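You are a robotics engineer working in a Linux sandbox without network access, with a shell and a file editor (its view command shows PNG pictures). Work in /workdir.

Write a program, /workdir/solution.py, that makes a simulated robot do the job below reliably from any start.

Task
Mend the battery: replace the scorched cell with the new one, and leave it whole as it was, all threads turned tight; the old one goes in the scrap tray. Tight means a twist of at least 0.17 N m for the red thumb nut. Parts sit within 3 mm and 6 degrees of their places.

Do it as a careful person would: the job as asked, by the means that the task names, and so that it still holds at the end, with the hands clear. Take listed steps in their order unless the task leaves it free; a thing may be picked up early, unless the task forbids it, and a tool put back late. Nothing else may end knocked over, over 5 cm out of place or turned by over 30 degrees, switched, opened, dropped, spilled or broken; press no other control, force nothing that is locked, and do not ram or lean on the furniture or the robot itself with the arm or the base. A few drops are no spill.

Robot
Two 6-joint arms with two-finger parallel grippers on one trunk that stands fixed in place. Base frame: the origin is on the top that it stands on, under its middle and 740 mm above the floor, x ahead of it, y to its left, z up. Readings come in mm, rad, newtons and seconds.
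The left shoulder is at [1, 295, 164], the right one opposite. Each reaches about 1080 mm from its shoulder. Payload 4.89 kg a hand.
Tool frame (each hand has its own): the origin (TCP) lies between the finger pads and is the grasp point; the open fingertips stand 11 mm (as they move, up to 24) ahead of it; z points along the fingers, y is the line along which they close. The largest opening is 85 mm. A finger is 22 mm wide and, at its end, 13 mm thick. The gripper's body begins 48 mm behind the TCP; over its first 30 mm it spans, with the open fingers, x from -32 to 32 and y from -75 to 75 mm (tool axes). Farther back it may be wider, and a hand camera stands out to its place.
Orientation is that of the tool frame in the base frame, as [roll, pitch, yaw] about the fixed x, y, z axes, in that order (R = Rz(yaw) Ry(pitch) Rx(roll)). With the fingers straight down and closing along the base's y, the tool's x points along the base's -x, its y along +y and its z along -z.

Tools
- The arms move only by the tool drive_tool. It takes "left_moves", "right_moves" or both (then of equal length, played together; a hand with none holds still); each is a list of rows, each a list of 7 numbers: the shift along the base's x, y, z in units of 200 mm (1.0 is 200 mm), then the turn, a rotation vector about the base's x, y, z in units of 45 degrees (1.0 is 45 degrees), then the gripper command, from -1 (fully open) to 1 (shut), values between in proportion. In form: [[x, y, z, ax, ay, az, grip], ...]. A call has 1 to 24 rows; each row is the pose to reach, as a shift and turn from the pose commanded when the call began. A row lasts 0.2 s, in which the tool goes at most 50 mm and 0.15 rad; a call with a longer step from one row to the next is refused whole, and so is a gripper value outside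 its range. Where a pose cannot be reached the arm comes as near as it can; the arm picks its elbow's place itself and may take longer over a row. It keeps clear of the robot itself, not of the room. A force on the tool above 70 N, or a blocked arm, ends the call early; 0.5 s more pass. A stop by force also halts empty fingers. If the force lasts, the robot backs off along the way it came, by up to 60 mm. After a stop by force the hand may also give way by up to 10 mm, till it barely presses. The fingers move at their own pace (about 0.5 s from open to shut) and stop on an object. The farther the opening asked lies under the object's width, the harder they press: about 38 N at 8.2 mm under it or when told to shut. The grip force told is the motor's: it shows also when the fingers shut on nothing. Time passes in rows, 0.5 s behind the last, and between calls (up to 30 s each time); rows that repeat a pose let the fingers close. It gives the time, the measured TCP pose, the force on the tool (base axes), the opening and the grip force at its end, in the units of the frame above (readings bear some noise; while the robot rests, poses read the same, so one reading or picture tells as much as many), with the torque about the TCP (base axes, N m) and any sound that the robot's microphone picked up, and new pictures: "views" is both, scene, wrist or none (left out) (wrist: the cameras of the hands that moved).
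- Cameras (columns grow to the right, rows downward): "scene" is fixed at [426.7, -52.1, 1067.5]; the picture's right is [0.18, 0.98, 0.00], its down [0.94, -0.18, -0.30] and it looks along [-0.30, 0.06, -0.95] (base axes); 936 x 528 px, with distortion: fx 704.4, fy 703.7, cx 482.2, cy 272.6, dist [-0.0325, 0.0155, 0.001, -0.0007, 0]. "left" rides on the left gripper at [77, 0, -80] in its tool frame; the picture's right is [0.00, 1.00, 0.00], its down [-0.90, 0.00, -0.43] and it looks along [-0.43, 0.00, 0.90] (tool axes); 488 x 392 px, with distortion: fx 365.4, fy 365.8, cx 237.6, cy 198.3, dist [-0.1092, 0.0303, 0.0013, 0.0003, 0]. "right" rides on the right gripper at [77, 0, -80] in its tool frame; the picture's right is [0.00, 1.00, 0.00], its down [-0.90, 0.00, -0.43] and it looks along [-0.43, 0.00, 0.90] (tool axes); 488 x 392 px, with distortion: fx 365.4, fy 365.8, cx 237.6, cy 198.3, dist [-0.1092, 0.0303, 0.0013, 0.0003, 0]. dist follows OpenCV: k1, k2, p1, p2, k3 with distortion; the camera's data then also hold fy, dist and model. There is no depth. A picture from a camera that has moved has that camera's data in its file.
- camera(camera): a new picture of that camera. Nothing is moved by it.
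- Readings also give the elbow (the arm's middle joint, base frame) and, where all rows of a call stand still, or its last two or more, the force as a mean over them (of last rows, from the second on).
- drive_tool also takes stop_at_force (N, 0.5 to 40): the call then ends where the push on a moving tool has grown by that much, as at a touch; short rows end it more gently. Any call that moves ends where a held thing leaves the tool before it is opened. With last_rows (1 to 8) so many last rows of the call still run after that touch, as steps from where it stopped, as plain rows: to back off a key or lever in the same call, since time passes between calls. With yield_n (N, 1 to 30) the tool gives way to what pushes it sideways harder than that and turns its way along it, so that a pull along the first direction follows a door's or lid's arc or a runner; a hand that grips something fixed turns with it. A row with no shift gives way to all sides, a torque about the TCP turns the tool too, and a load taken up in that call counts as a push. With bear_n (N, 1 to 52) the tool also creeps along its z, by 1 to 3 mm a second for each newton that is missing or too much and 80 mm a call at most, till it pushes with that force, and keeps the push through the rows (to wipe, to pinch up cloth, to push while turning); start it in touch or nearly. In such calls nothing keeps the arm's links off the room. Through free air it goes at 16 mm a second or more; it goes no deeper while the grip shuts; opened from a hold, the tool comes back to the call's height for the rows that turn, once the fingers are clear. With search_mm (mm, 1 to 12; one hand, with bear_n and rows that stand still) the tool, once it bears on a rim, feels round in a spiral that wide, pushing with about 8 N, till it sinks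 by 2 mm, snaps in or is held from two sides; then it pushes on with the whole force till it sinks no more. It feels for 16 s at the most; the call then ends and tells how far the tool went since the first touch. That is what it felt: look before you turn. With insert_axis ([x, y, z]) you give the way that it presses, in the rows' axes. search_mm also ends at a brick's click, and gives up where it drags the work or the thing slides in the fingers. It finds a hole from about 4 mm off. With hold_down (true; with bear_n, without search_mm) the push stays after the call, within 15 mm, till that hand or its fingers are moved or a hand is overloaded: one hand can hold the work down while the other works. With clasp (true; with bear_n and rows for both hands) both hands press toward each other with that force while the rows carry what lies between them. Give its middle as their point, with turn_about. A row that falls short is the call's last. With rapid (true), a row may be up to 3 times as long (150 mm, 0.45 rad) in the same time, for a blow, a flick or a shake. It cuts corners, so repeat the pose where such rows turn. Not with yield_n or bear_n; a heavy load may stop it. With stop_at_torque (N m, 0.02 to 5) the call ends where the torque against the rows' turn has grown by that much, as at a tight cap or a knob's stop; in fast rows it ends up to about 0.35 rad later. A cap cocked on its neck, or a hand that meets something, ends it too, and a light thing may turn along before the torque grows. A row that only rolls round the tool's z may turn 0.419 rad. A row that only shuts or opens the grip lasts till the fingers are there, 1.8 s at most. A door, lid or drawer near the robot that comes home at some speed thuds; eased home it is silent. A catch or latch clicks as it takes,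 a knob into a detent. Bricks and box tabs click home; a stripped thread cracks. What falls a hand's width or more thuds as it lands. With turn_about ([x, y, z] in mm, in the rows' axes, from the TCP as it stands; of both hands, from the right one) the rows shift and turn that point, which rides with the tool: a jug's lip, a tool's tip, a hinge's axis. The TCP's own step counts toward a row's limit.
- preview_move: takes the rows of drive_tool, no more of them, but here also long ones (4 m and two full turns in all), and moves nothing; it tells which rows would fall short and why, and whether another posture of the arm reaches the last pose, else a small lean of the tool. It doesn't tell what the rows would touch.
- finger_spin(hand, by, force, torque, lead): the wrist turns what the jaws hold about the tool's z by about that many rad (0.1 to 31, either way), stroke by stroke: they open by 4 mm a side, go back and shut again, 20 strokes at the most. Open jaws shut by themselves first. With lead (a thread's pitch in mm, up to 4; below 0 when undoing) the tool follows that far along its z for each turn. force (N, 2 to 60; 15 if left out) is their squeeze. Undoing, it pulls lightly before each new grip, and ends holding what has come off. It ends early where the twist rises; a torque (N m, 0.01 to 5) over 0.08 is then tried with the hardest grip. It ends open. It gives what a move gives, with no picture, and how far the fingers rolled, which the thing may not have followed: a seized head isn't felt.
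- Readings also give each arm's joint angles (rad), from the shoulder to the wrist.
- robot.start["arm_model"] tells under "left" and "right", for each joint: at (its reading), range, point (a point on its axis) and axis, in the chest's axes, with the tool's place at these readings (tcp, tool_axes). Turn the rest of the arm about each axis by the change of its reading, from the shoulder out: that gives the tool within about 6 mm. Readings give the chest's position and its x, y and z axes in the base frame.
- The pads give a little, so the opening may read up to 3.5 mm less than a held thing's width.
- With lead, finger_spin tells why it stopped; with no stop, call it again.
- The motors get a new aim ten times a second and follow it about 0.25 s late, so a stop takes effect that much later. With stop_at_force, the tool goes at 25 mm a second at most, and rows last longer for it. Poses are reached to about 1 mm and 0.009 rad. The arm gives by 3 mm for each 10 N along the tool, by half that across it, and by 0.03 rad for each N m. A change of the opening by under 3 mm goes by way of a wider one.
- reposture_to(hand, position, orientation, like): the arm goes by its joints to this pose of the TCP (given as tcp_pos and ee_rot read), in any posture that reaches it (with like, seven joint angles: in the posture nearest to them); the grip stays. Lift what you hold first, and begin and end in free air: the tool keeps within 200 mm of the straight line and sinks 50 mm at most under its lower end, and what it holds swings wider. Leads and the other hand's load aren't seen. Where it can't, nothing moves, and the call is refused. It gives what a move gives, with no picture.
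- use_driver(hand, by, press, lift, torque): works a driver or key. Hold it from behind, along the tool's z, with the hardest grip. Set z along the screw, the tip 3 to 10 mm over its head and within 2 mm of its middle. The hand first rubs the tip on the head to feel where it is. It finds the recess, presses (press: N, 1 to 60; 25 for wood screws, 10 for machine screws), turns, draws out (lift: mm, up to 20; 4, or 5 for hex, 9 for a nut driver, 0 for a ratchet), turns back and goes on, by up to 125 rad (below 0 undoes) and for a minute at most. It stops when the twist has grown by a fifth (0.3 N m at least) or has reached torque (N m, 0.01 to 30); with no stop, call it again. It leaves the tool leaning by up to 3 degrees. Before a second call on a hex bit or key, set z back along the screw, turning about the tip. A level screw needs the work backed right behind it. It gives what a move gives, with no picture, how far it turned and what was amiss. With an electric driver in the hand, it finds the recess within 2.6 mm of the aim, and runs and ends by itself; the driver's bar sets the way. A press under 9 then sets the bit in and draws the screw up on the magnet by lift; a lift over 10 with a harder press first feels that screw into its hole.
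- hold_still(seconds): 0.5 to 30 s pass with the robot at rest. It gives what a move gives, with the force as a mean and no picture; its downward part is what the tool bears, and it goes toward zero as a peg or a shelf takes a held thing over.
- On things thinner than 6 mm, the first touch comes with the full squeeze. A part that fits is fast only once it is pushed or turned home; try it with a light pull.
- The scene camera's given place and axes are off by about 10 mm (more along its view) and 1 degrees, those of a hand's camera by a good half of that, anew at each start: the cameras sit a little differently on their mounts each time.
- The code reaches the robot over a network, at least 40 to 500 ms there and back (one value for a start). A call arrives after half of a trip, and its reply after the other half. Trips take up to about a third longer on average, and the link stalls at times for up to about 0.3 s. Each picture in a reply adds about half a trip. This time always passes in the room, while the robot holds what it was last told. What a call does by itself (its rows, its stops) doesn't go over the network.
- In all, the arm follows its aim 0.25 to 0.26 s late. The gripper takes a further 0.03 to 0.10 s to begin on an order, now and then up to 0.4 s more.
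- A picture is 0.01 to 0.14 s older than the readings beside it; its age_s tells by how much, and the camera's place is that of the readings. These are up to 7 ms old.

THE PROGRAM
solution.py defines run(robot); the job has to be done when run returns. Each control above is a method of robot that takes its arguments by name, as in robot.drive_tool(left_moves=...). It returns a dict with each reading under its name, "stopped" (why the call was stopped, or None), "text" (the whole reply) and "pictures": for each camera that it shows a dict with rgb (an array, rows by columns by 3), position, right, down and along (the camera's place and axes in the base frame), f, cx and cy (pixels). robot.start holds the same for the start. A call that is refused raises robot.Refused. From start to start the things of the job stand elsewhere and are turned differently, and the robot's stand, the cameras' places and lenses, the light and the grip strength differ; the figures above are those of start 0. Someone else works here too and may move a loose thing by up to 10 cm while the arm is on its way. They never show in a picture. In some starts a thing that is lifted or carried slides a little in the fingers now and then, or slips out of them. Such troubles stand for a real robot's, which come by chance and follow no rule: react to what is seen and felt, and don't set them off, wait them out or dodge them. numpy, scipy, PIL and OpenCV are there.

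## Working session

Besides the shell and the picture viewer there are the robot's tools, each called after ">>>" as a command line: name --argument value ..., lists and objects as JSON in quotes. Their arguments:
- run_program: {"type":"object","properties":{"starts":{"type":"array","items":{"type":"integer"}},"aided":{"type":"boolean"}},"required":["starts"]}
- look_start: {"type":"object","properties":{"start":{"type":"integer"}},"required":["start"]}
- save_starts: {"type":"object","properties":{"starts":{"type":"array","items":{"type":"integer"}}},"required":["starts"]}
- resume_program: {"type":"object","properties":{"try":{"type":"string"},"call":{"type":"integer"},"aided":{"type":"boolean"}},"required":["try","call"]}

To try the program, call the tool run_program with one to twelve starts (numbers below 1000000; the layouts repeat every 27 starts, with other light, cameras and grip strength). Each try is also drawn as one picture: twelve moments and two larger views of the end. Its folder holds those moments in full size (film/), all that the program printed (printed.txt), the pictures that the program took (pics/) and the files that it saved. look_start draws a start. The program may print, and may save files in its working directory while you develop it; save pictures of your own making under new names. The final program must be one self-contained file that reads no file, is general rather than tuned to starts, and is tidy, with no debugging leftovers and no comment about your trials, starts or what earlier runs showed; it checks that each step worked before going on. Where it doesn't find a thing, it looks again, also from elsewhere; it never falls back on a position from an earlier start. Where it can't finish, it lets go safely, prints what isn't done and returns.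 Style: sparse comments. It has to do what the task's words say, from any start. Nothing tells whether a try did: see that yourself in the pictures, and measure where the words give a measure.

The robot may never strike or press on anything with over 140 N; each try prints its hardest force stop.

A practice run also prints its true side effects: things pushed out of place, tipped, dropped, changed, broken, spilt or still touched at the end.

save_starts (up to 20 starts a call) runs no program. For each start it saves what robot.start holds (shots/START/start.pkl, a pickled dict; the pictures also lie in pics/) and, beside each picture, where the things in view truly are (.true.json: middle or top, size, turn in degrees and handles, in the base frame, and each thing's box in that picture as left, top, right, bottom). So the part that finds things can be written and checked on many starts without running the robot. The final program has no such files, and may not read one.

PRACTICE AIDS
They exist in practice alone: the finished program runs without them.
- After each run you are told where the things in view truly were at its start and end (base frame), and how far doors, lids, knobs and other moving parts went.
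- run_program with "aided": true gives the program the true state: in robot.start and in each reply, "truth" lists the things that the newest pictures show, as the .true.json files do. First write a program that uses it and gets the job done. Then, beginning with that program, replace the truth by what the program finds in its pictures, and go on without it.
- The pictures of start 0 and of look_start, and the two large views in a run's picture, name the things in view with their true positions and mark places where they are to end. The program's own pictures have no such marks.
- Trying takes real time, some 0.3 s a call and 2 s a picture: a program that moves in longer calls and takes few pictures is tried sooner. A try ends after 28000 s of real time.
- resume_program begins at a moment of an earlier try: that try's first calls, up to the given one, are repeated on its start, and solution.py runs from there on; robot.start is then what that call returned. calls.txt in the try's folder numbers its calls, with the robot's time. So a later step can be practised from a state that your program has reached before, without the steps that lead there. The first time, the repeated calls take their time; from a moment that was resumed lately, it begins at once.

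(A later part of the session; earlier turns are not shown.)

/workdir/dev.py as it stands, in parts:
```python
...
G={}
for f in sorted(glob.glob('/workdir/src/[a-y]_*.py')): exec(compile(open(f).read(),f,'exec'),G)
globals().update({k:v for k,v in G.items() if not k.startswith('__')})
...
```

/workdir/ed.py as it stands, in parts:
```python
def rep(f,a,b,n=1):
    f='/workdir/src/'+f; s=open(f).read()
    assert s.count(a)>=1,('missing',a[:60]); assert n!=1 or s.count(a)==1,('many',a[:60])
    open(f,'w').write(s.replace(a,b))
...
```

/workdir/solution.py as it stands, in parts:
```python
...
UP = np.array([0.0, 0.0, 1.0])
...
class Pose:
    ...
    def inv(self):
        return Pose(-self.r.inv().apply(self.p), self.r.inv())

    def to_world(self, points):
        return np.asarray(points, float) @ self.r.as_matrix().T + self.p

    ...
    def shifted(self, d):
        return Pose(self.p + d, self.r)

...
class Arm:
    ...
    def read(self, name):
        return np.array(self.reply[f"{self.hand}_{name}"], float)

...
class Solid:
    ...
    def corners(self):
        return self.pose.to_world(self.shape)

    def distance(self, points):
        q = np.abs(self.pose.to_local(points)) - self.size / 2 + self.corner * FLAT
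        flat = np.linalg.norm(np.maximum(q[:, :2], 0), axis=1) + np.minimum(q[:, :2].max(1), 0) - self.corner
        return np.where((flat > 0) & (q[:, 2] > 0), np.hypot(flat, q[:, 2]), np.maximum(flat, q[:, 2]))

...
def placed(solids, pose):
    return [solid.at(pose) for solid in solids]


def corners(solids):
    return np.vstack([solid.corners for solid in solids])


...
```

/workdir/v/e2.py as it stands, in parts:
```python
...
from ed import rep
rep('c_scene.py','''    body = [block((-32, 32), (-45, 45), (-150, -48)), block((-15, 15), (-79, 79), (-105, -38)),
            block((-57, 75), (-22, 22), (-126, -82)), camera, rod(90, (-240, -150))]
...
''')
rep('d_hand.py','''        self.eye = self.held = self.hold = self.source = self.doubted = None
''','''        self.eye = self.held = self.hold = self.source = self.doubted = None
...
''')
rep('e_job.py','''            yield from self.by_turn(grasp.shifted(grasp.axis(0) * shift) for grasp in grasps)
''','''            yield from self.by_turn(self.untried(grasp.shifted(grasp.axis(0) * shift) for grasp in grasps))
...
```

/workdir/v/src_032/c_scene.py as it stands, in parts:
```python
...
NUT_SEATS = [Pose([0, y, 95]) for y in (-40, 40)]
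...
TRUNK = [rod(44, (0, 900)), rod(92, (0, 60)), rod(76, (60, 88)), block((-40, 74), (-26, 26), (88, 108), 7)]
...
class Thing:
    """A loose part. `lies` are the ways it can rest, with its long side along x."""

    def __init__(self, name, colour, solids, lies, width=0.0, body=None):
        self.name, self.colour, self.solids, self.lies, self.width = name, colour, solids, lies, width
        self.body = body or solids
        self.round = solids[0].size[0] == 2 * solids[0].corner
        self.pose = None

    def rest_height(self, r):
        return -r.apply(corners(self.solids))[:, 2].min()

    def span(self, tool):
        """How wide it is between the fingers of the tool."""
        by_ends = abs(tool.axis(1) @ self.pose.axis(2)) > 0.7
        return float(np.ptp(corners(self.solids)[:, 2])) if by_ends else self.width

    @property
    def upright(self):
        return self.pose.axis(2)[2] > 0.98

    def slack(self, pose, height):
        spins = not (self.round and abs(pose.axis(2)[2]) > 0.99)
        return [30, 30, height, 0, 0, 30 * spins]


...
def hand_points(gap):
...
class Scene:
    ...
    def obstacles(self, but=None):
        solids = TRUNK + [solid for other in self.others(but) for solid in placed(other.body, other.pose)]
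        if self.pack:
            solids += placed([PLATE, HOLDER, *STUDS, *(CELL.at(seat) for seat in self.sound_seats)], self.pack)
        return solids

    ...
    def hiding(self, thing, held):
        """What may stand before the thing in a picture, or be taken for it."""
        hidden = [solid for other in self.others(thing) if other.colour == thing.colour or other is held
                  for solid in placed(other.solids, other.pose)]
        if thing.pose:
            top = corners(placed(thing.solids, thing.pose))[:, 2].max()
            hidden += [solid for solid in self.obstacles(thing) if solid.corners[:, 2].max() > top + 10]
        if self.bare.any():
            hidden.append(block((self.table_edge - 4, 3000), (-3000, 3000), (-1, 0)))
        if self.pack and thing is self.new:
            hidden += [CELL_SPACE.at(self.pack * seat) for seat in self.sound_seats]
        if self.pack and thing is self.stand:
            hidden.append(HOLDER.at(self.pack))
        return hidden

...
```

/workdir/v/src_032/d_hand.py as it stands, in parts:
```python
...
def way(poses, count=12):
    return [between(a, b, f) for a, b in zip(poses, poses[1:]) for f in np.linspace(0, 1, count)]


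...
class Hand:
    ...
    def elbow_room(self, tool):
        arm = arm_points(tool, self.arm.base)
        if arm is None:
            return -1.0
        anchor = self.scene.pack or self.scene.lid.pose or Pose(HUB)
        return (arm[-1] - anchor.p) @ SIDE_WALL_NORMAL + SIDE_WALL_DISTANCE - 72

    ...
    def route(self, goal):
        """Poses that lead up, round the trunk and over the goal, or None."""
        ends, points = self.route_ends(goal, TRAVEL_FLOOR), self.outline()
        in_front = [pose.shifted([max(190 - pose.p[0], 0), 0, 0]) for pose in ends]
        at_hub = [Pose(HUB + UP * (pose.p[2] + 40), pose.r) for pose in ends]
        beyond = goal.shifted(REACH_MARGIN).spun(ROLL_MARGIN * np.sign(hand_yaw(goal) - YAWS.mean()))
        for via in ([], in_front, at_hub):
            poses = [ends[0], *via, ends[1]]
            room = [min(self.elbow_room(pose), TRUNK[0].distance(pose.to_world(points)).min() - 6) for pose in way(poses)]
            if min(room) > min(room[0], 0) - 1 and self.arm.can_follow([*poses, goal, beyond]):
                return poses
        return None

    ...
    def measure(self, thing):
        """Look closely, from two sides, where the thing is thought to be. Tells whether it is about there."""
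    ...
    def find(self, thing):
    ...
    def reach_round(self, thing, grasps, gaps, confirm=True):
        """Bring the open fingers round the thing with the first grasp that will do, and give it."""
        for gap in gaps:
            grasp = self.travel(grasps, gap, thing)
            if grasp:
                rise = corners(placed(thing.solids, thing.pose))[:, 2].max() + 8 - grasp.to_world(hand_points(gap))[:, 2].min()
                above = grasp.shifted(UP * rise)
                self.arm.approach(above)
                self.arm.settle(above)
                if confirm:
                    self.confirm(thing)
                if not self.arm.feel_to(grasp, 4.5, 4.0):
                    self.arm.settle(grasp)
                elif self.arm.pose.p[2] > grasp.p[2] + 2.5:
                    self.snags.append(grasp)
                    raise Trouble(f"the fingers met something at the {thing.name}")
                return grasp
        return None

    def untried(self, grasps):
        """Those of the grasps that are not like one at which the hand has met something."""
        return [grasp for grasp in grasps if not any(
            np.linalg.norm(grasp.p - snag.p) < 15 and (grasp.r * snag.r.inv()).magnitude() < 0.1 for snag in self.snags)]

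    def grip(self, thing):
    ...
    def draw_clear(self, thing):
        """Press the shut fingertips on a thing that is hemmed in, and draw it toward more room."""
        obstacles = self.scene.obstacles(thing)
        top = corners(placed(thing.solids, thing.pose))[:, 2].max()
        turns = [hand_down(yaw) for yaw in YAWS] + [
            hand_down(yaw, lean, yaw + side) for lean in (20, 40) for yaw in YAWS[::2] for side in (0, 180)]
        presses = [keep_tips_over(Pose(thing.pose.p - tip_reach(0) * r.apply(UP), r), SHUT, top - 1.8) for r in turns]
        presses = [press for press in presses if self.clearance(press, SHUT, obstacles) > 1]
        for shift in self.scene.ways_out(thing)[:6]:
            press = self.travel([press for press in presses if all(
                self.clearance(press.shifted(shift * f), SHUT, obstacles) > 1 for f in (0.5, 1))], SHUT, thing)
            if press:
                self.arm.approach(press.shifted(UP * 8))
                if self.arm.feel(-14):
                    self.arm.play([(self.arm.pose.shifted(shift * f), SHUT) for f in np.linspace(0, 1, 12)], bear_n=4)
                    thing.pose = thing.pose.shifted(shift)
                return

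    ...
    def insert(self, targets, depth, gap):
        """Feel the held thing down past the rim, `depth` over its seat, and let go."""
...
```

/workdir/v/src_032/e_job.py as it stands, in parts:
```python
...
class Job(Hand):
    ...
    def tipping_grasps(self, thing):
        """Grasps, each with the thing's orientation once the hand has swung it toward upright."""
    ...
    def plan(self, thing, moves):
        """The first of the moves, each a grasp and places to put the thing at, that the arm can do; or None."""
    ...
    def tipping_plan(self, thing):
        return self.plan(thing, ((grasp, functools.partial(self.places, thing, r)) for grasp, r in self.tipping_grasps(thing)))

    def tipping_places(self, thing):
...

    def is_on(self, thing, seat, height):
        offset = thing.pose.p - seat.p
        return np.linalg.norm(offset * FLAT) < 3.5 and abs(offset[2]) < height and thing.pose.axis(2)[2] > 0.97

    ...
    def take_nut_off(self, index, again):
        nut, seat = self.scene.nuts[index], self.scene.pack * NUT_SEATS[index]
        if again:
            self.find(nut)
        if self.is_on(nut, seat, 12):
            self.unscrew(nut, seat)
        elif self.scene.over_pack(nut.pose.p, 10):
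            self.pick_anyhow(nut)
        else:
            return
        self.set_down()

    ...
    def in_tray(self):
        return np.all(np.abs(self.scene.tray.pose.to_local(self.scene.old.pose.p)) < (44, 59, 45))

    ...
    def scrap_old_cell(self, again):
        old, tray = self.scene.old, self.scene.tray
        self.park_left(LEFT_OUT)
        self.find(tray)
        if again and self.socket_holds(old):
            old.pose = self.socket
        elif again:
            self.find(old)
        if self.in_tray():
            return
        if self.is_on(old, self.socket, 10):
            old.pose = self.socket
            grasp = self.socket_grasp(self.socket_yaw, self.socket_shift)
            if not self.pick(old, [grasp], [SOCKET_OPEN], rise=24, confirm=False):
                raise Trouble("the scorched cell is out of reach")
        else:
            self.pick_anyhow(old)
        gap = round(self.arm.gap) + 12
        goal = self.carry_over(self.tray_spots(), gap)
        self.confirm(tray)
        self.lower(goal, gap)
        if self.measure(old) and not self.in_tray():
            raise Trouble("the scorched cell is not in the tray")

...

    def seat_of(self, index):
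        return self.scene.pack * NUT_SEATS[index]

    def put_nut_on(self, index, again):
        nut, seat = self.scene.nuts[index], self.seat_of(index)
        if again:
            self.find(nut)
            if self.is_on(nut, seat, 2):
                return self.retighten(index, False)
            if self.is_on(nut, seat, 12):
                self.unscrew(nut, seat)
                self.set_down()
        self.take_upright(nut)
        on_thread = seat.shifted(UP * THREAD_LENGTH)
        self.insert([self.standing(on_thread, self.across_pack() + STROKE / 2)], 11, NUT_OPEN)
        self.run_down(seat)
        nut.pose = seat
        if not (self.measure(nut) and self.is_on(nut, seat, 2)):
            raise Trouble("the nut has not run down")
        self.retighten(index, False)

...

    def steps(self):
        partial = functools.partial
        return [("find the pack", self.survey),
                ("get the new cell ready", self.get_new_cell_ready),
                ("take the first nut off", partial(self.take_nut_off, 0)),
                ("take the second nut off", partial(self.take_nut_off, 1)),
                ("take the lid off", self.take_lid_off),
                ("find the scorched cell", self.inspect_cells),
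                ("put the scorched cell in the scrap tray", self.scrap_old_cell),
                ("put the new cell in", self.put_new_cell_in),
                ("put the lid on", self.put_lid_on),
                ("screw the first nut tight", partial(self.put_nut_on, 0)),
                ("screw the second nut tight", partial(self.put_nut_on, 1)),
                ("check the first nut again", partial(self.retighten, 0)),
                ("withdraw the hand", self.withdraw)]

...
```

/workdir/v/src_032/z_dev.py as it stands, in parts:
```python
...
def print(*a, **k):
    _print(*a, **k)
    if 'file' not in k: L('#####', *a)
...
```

```bash
cd /workdir && python3 - <<'E'
import ast
t=ast.parse(open('solution.py').read())
for n in ast.walk(t):
    if isinstance(n,(ast.FunctionDef,ast.ClassDef)) and ast.get_docstring(n): print(n.name,'|',ast.get_docstring(n))
E
cat ed.py; cat src/z_dev.py | head -70
```

```text
Trouble | A step went wrong in a way that a new look and a new attempt may mend.
GiveUp | The job cannot be finished.
swing | The shortest rotation that takes direction a to direction b.
nearest_rest | The orientation nearest to r in which a round thing stands on either end or lies.
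hand_down | Fingers down, the camera on the side `yaw`, the wrist leaning to the side `toward`.
lean_and_yaw | In rad; the yaw is given on the branch that the wrist's last joint can follow.
tip_reach | How far the fingertips stand ahead of the TCP at this opening.
Solid | A prism with rounded upright edges, placed by its middle; full rounding makes a cylinder.
block | The solid that spans the given (from, to) ranges.
Eye | The hand camera's colour cast and its place in the tool frame, at first as given.
View | One undistorted picture of the hand camera.
outside | Signed distance of the points from the convex hull of the cloud.
Patch | A region of one colour in a view, with those points of its outer edge that nothing hides.
nudged | The pose shifted by change[:3] and turned by change[3:], along and about the axes.
solve | The changes that bring the misfits to zero, each held back by its slack.
fit | Move the solids from `pose` till their outline meets the patches. Gives the pose and its error.
Thing | A loose part. `lies` are the ways it can rest, with its long side along x.
arm_points | Points along the right arm from the wrist to the elbow, or None if it cannot fold or stretch so far.
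Scene | What is known of the table, and how things are found in views.
tool_poses | Where the tool has to be for the thing that it holds to be at the targets.
Hand | The right hand: it looks for things, picks them up and puts them down.
grasp_at | The tool pose with the point `depth` ahead of the TCP, raised if the fingers would touch down.
play | Run (pose, gap) rows. Tells whether a stop that was asked for ended them.
settle | Take out the small error with which a pose is reached.
feel | Go up by `rise`, or down, until something resists; tells whether it did.
feel_to | A stop counts only if a second push ends at the same place.
can_follow | The first leg, straight up the way that the hand came, is taken on trust.
turn_aside | Swing the arm about its base till the hand is in that direction, high over the table.
on_level | Where the rays through these pixels meet the height z.
in_front | The corners of that part of the solid which lies in front of the camera.
seen_share | How much of the solids' outline lies in the visible part of the picture.
share | How much of the solids' visible outline the colour fills.
bare | Which of these points on the table show nothing but the table.
patches | The patches of a colour, joined over gaps of up to `bridge` pixels.
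span | How wide it is between the fingers of the tool.
off_rim | The level shift that takes a thing beside the tray out from under its rim.
ways_out | Level shifts that meet nothing and leave the thing with more room, the best first.
free_spots | Roomy places on the bare table for the thing turned by r, as (cost, pose), the best first.
hiding | What may stand before the thing in a picture, or be taken for it.
sight | The best (overlap, pose, patch) of the thing in the view, or None.
locate | Fit the thing to sightings from several places. Tells whether they agree.
nut_at_rest | The resting pose that suits both the outline and the dark bore best, and its error.
refit | The thing's pose in the view if it is about where it is thought to be, else None.
tell_ends | Settle what the outline leaves open: the lid's front and a cell's poles.
calibrate | Find the closed pack and the camera's true place together.
pick_out_scorched | Find the scorched cell in the open pack, and which pole it has up. Gives its seat.
outline | Points of the hand and of what it holds, in the tool frame.
route_ends | The present pose and the goal, raised till the hand and its load stay over the floor.
route | Poses that lead up, round the trunk and over the goal, or None.
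low_route | Poses that carry the held thing low, past the tall things and not over them, or None.
choose | The first goal that is clear and within reach, with the route to it.
travel | Go over the first goal that will do, and give it.
look_out | A view from the lookout, or from as near to it as the arm can come; or None.
vantages | Poses to look at the thing from, away from the camera places used, the best first.
measure | Look closely, from two sides, where the thing is thought to be. Tells whether it is about there.
confirm | Make sure at the last moment that nobody has moved the thing since it was measured.
reach_round | Bring the open fingers round the thing with the first grasp that will do, and give it.
untried | Those of the grasps that are not like one at which the hand has met something.
draw_up | Lift the gripped thing gently; if it does not come, put it back. Tells whether it came.
pick | Tells whether any of the grasps would do.
draw_clear | Press the shut fingertips on a thing that is hemmed in, and draw it toward more room.
carry_over | Bring the held thing over the first target that will do, and give the tool's pose for it.
places | Poses on the bare table for the thing, turned by r and by one of the spins, the best first.
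set_down | Put the held thing on the first target that will do, else on any free place or back.
standing | The pose of the held round thing upright on the seat, with the hand at this yaw.
insert | Feel the held thing down past the rim, `depth` over its seat, and let go.
back_off | Rise out of any contact; what is held fast is let go.
recover | Get the hand empty and free.
end_grasps | Grasps on the upper end of a round thing that stands.
side_grasps | Grasps on a round thing that lies. They close across the line, and lean and are shifted along it.
across_pack | The hand's yaw at which the fingers close along the pack's x.
kinds_of_grasps | Lists of grasps on a round thing however it rests: across it, then by its two ends.
tipping_grasps | Grasps, each with the thing's orientation once the hand has swung it toward upright.
plan | The first of the moves, each a grasp and places to put the thing at, that the arm can do; or None.
tipping_places | A few places, not all facing the same way, from which the thing could be tipped.
restage | One step toward having a round thing upright at a handy place.
fitting_grasps | Grasps from straight above, with which the thing can be put into its place.
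strokes | Twice: open, roll back, grip and turn. The stroke is short, to keep off the lid's handle.
nut_grasp | The hand's pose on a nut at the end of a stroke.
run_down | Turn the nut on with a grip so light that it slips once the nut bears.
tighten | Turn on in small steps with the hardest grip, till the nut holds enough twist.
tray_spots | Poses of the held cell in the tray: in the middle if the arm can, else off it or leaning.
def rep(f,a,b,n=1):
    f='/workdir/src/'+f; s=open(f).read()
    assert s.count(a)>=1,('missing',a[:60]); assert n!=1 or s.count(a)==1,('many',a[:60])
    open(f,'w').write(s.replace(a,b))
def between(f,a,b,new):
    """replace from start of a up to (not including) b"""
    f='/workdir/src/'+f; s=open(f).read(); i=s.index(a); j=s.index(b,i+1)
    open(f,'w').write(s[:i]+new+s[j:])


# ---------------------------------------------------------------- dev hooks
import pickle, time
np.set_printoptions(precision=1, suppress=True, linewidth=200)
_log = open('log.txt', 'w'); _meta = []; _state = {'truth': [], 'n': 0, 't': 0, 't0': None}
def L(*a): print('%6.1f' % _state['t'], *a, file=_log, flush=True)
def _ps(p): return 'None' if p is None else '%s z%s yaw %.0f' % (p.p, np.array2string(p.axis(2), precision=2), p.yaw)
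def _truth(name):
    key = {'nut': 'nut', 'lid': 'lid', 'new cell': 'new', 'scorched cell': 'scorched', 'scrap tray': 'tray'}.get(name, '??')
    return [(t.get('centre') or t.get('top'), t.get('yaw'), t.get('tilt')) for t in _state['truth'] if key in t['name'] and 'goal' not in t['name']]
_call = Arm.call
def call(self, name, **args):
    r = _call(self, name, **args); _state['n'] += 1; _state['t'] = r.get('time_s', _state['t'])
    if _state['t0'] is None: _state['t0'] = _state['t']
    if r.get('truth') is not None and name == 'camera': _state['truth'] = r['truth']
    opts = {k: v for k, v in args.items() if 'moves' not in k}
    if name == 'preview_move':
        if 'fall short' in r['text']: L(_state['n'], 'preview', r['text'][:200].replace('\n', ' '))
    else:
        known = ('left_', 'right_', 'chest', 'time_s', 'right joints', 'left joints', 'stopped in', 'Picture', 'picture')
        extra = [x[:160] for x in r['text'].split('\n') if x and not x.startswith(known)]
        L(_state['n'], self.hand[0], name[:5], opts or '', self.pose.p, 'yaw %.0f' % hand_yaw(self.pose), 'lean %.1f' % np.degrees(np.linalg.norm(lean_and_yaw(self.pose.r)[:3])),
          'gap %.1f' % self.gap, 'F', self.read('contact_force'), 'Tz %.2f' % self.read('wrist_torque')[2], (r['stopped'] or '')[:260], *(extra if name != 'camera' else []))
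    if name == 'camera':
        p = {k: v for k, v in r['pictures']['right'].items() if k != 'rgb'}
        p.update(n=_state['n'], tcp=self.read('tcp_pos'), rot=self.read('ee_rot'), gap=self.gap, truth=r.get('truth')); _meta.append(p)
        if _job and _job[0].eye: p['mount'] = (_job[0].eye.mount.p, _job[0].eye.mount.r.as_rotvec()); p['poses'] = [t.pose and (t.pose.p, t.pose.r.as_rotvec()) for t in _job[0].scene.things]; p['pack'] = _job[0].scene.pack and (_job[0].scene.pack.p, _job[0].scene.pack.r.as_rotvec())
        pickle.dump(_meta, open('meta.pkl', 'wb'))
    if _state['t'] - _state['t0'] > DEV_TIME: raise SystemExit('dev time budget')
    return r
Arm.call = call
def _wrap(cls, name, fmt):
    f = getattr(cls, name)
    def g(self, *a, **k):
        r = f(self, *a, **k); L('   >', name, fmt(self, r, *a, **k)); return r
    setattr(cls, name, g)
_wrap(Scene, 'sight', lambda s, r, th, *a, **k: (th.name, r and ('%.2f' % r[0], _ps(r[1]))))
_wrap(Scene, 'locate', lambda s, r, th, *a: (th.name, r, _ps(th.pose), 'TRUE', _truth(th.name)))
_wrap(Scene, 'refit', lambda s, r, th, v, *a, **k: (th.name, _ps(r), 'was', _ps(th.pose), 'tool-d', r and str(v.tool.to_local(r.p) - v.tool.to_local(th.pose.p)), 'TRUE', _truth(th.name)))
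_wrap(Scene, 'calibrate', lambda s, r, eye, v: (_ps(s.pack), str(eye.mount.p), _truth('lid')))
_wrap(Job, 'inspect_cells', lambda s, r, a: (_ps(s.socket), s.socket_yaw, s.socket_shift, s.scene.plus_up))
_wrap(Hand, 'draw_clear', lambda s, r, th: (th.name, _ps(th.pose)))
_wrap(Job, 'socket_holds', lambda s, r, c: (c.name, r))
_print = print
def print(*a, **k):
    _print(*a, **k)
    if 'file' not in k: L('#####', *a)
_job = []
_init = Job.__init__
def init(self, robot):
    _init(self, robot); _job.append(self)
Job.__init__ = init
def _slide(s, r, *a):
    if s.arm.robot.start.get('truth') is None: return ''
    s.look(); off = {'nut': -3, 'lid': 10}.get(s.held.name, 0); want = s.held.pose.to_world([0, 0, off])
    t = min(_truth(s.held.name), key=lambda t: np.linalg.norm(np.array(t[0]) - want), default=None)
    return s.held.name, 'SLIDE', t and str(np.array(t[0]) - want), t and t[1:]
_wrap(Hand, 'carry_over', _slide)
DEV_TIME = 2000
import io, base64, zlib
class _P(pickle.Pickler):
    def persistent_id(self, o):
        if isinstance(o, type) and globals().get(o.__name__) is o and o.__name__ != 'Rot': return o.__name__
        if _job and o is _job[0].arm.robot: return 'robot'
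        if _job and (o is _job[0].arm.reply or o is _job[0].left.reply): return 'reply'
_attempt = Job.attempt
def attempt(self, step):
    k = _state['step'] = _state.get('step', -1) + 1
    if k:
```

```bash
cd /workdir && for f in runs/0{23,26,29,32}_*/log.txt; do a=$(grep -c "locate ('scorched cell', True" $f); b=$(grep -c "Done: put the scorched" $f); [ $a -lt $b ] && echo "$f unseen"; done; grep -h "sight ('scorched cell'" runs/0{23,26,29,32}_*/log.txt | sed -e "s/.*cell', //" | cut -c1-7 | sort | uniq -c | tr '\n' ' '
```

```text
      1 ('0.72'       2 ('0.75'       1 ('0.76'       1 ('0.77'       1 ('0.78'       1 ('0.79'       2 ('0.80'       1 ('0.81'       4 ('0.82'       1 ('0.84'       2 ('0.85'       1 ('0.86'       3 ('0.87'       6 ('0.88'      10 ('0.89'       7 ('0.90'       6 ('0.91'      11 ('0.92'       9 ('0.93'       4 ('0.94'       7 ('0.95'       7 ('0.96'       1 ('0.97' 
```

```bash
cd /workdir && cat > v/e3.py <<'E'
import ast,glob,sys
sys.path.insert(0,'/workdir')
from ed import rep
DROP='''GiveUp swing tip_reach block View outside Scene tool_poses Hand settle turn_aside on_level in_front seen_share share bare
span ways_out outline route_ends choose travel look_out untried carry_over places standing recover end_grasps across_pack
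tipping_places fitting_grasps nut_grasp patches nut_at_rest set_down nudged grasp_at'''.split()
for f in sorted(glob.glob('/workdir/src/[a-y]_*.py')):
    s=open(f).read(); lines=s.split('\n'); kill=set()
    for n in ast.walk(ast.parse(s)):
        if isinstance(n,(ast.FunctionDef,ast.ClassDef)) and n.name in DROP and ast.get_docstring(n) and len(n.body)>1:
            i=n.body[0].lineno-1; kill.add(i)
            if isinstance(n,ast.ClassDef) and not lines[i+1].strip(): kill.add(i+1)
    open(f,'w').write('\n'.join(l for i,l in enumerate(lines) if i not in kill))
rep('d_hand.py','''            room = [min(self.elbow_room(pose), TRUNK[0].distance(pose.to_world(points)).min() - 6) for pose in way(poses)]
''','''            room = [min(self.elbow_room(pose), TRUNK[0].distance(pose.to_world(points)).min() - 6)
                    for pose in way(poses)]
''')
rep('d_hand.py','''                rise = corners(placed(thing.solids, thing.pose))[:, 2].max() + 8 - grasp.to_world(hand_points(gap))[:, 2].min()
                above = grasp.shifted(UP * rise)
''','''                above = grasp.shifted(UP * (thing.top + 8 - grasp.to_world(hand_points(gap))[:, 2].min()))
''')
rep('d_hand.py','''        return [grasp for grasp in grasps if not any(
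            np.linalg.norm(grasp.p - snag.p) < 15 and (grasp.r * snag.r.inv()).magnitude() < 0.1 for snag in self.snags)]
''','''        def alike(a, b):
            return np.linalg.norm(a.p - b.p) < 15 and (a.r * b.r.inv()).magnitude() < 0.1

        return [grasp for grasp in grasps if not any(alike(grasp, snag) for snag in self.snags)]
''')
rep('d_hand.py','''        top = corners(placed(thing.solids, thing.pose))[:, 2].max()
''','''        level = thing.top - 1.8
''')
rep('d_hand.py','SHUT, top - 1.8) for r in turns]','SHUT, level) for r in turns]')
rep('c_scene.py','''            top = corners(placed(thing.solids, thing.pose))[:, 2].max()
            hidden += [solid for solid in self.obstacles(thing) if solid.corners[:, 2].max() > top + 10]
''','''            hidden += [solid for solid in self.obstacles(thing) if solid.corners[:, 2].max() > thing.top + 10]
''')
rep('c_scene.py','''    @property
    def upright(self):
''','''    @property
    def top(self):
        return corners(placed(self.solids, self.pose))[:, 2].max()

    @property
    def upright(self):
''')
rep('e_job.py','''        return self.plan(thing, ((grasp, functools.partial(self.places, thing, r)) for grasp, r in self.tipping_grasps(thing)))
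''','''        moves = ((grasp, functools.partial(self.places, thing, r)) for grasp, r in self.tipping_grasps(thing))
        return self.plan(thing, moves)
''')
rep('e_job.py','''        nut, seat = self.scene.nuts[index], self.scene.pack * NUT_SEATS[index]
''','''        nut, seat = self.scene.nuts[index], self.seat_of(index)
''')
rep('e_job.py','''    def seat_of(self, index):
        return self.scene.pack * NUT_SEATS[index]

''','')
rep('e_job.py','''    def is_on(self, thing, seat, height):
''','''    def seat_of(self, index):
        return self.scene.pack * NUT_SEATS[index]

    def is_on(self, thing, seat, height):
''')
rep('e_job.py','''        if self.measure(old) and not self.in_tray():
''','''        self.find(old)
        if not self.in_tray():
''')
rep('e_job.py','''    def steps(self):
''','''    def steps(self):
        """Each step takes `again`: whether an attempt at it has failed, so that things have to be found anew."""
''')
E
python3 v/e3.py && ./build.sh && python3 - <<'E'
import ast,re
src=open('/workdir/solution.py').read(); t=ast.parse(src)
print('docstrings',sum(1 for n in ast.walk(t) if isinstance(n,(ast.FunctionDef,ast.ClassDef)) and ast.get_docstring(n)))
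print('long',[(i+1,len(l)) for i,l in enumerate(src.splitlines()) if len(l)>120])
# undefined global names
import builtins,symtable
g={}; exec(compile(src,'s','exec'),g)
def walk(tb):
    for s in tb.get_symbols():
        if s.is_global() and s.is_referenced() and s.get_name() not in g and not hasattr(builtins,s.get_name()): print('undefined',tb.get_name(),s.get_name())
    for c in tb.get_children(): walk(c)
walk(symtable.symtable(src,'s','exec'))
E
diff <(cat v/src_032/[a-y]_*.py) solution.py | grep -v '"""' | grep '^[<>]' | cut -c1-150
```

```text
1569 solution.py
docstrings 46
long []
undefined top y
undefined top x
undefined top seat
undefined top d
undefined top z
undefined top p
undefined top yaw
undefined top self
< 
>     def top(self):
>         return corners(placed(self.solids, self.pose))[:, 2].max()
> 
>     @property
< 
<             top = corners(placed(thing.solids, thing.pose))[:, 2].max()
<             hidden += [solid for solid in self.obstacles(thing) if solid.corners[:, 2].max() > top + 10]
>             hidden += [solid for solid in self.obstacles(thing) if solid.corners[:, 2].max() > thing.top + 10]
< 
<             room = [min(self.elbow_room(pose), TRUNK[0].distance(pose.to_world(points)).min() - 6) for pose in way(poses)]
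>             room = [min(self.elbow_room(pose), TRUNK[0].distance(pose.to_world(points)).min() - 6)
>                     for pose in way(poses)]
<                 rise = corners(placed(thing.solids, thing.pose))[:, 2].max() + 8 - grasp.to_world(hand_points(gap))[:, 2].min()
<                 above = grasp.shifted(UP * rise)
>                 above = grasp.shifted(UP * (thing.top + 8 - grasp.to_world(hand_points(gap))[:, 2].min()))
<         return [grasp for grasp in grasps if not any(
<             np.linalg.norm(grasp.p - snag.p) < 15 and (grasp.r * snag.r.inv()).magnitude() < 0.1 for snag in self.snags)]
>         def alike(a, b):
>             return np.linalg.norm(a.p - b.p) < 15 and (a.r * b.r.inv()).magnitude() < 0.1
> 
>         return [grasp for grasp in grasps if not any(alike(grasp, snag) for snag in self.snags)]
<         top = corners(placed(thing.solids, thing.pose))[:, 2].max()
>         level = thing.top - 1.8
<         presses = [keep_tips_over(Pose(thing.pose.p - tip_reach(0) * r.apply(UP), r), SHUT, top - 1.8) for r in turns]
>         presses = [keep_tips_over(Pose(thing.pose.p - tip_reach(0) * r.apply(UP), r), SHUT, level) for r in turns]
<         return self.plan(thing, ((grasp, functools.partial(self.places, thing, r)) for grasp, r in self.tipping_grasps(thing)))
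>         moves = ((grasp, functools.partial(self.places, thing, r)) for grasp, r in self.tipping_grasps(thing))
>         return self.plan(thing, moves)
>     def seat_of(self, index):
>         return self.scene.pack * NUT_SEATS[index]
> 
<         nut, seat = self.scene.nuts[index], self.scene.pack * NUT_SEATS[index]
>         nut, seat = self.scene.nuts[index], self.seat_of(index)
<         if self.measure(old) and not self.in_tray():
>         self.find(old)
>         if not self.in_tray():
<     def seat_of(self, index):
<         return self.scene.pack * NUT_SEATS[index]
< 
```

```bash
cd /workdir && cp -r src v/src_033 && cp solution.py v/solution_033.py && md5sum solution.py
```

```text
e1e637caacc0538b3c71a8e49f2da133  solution.py
```

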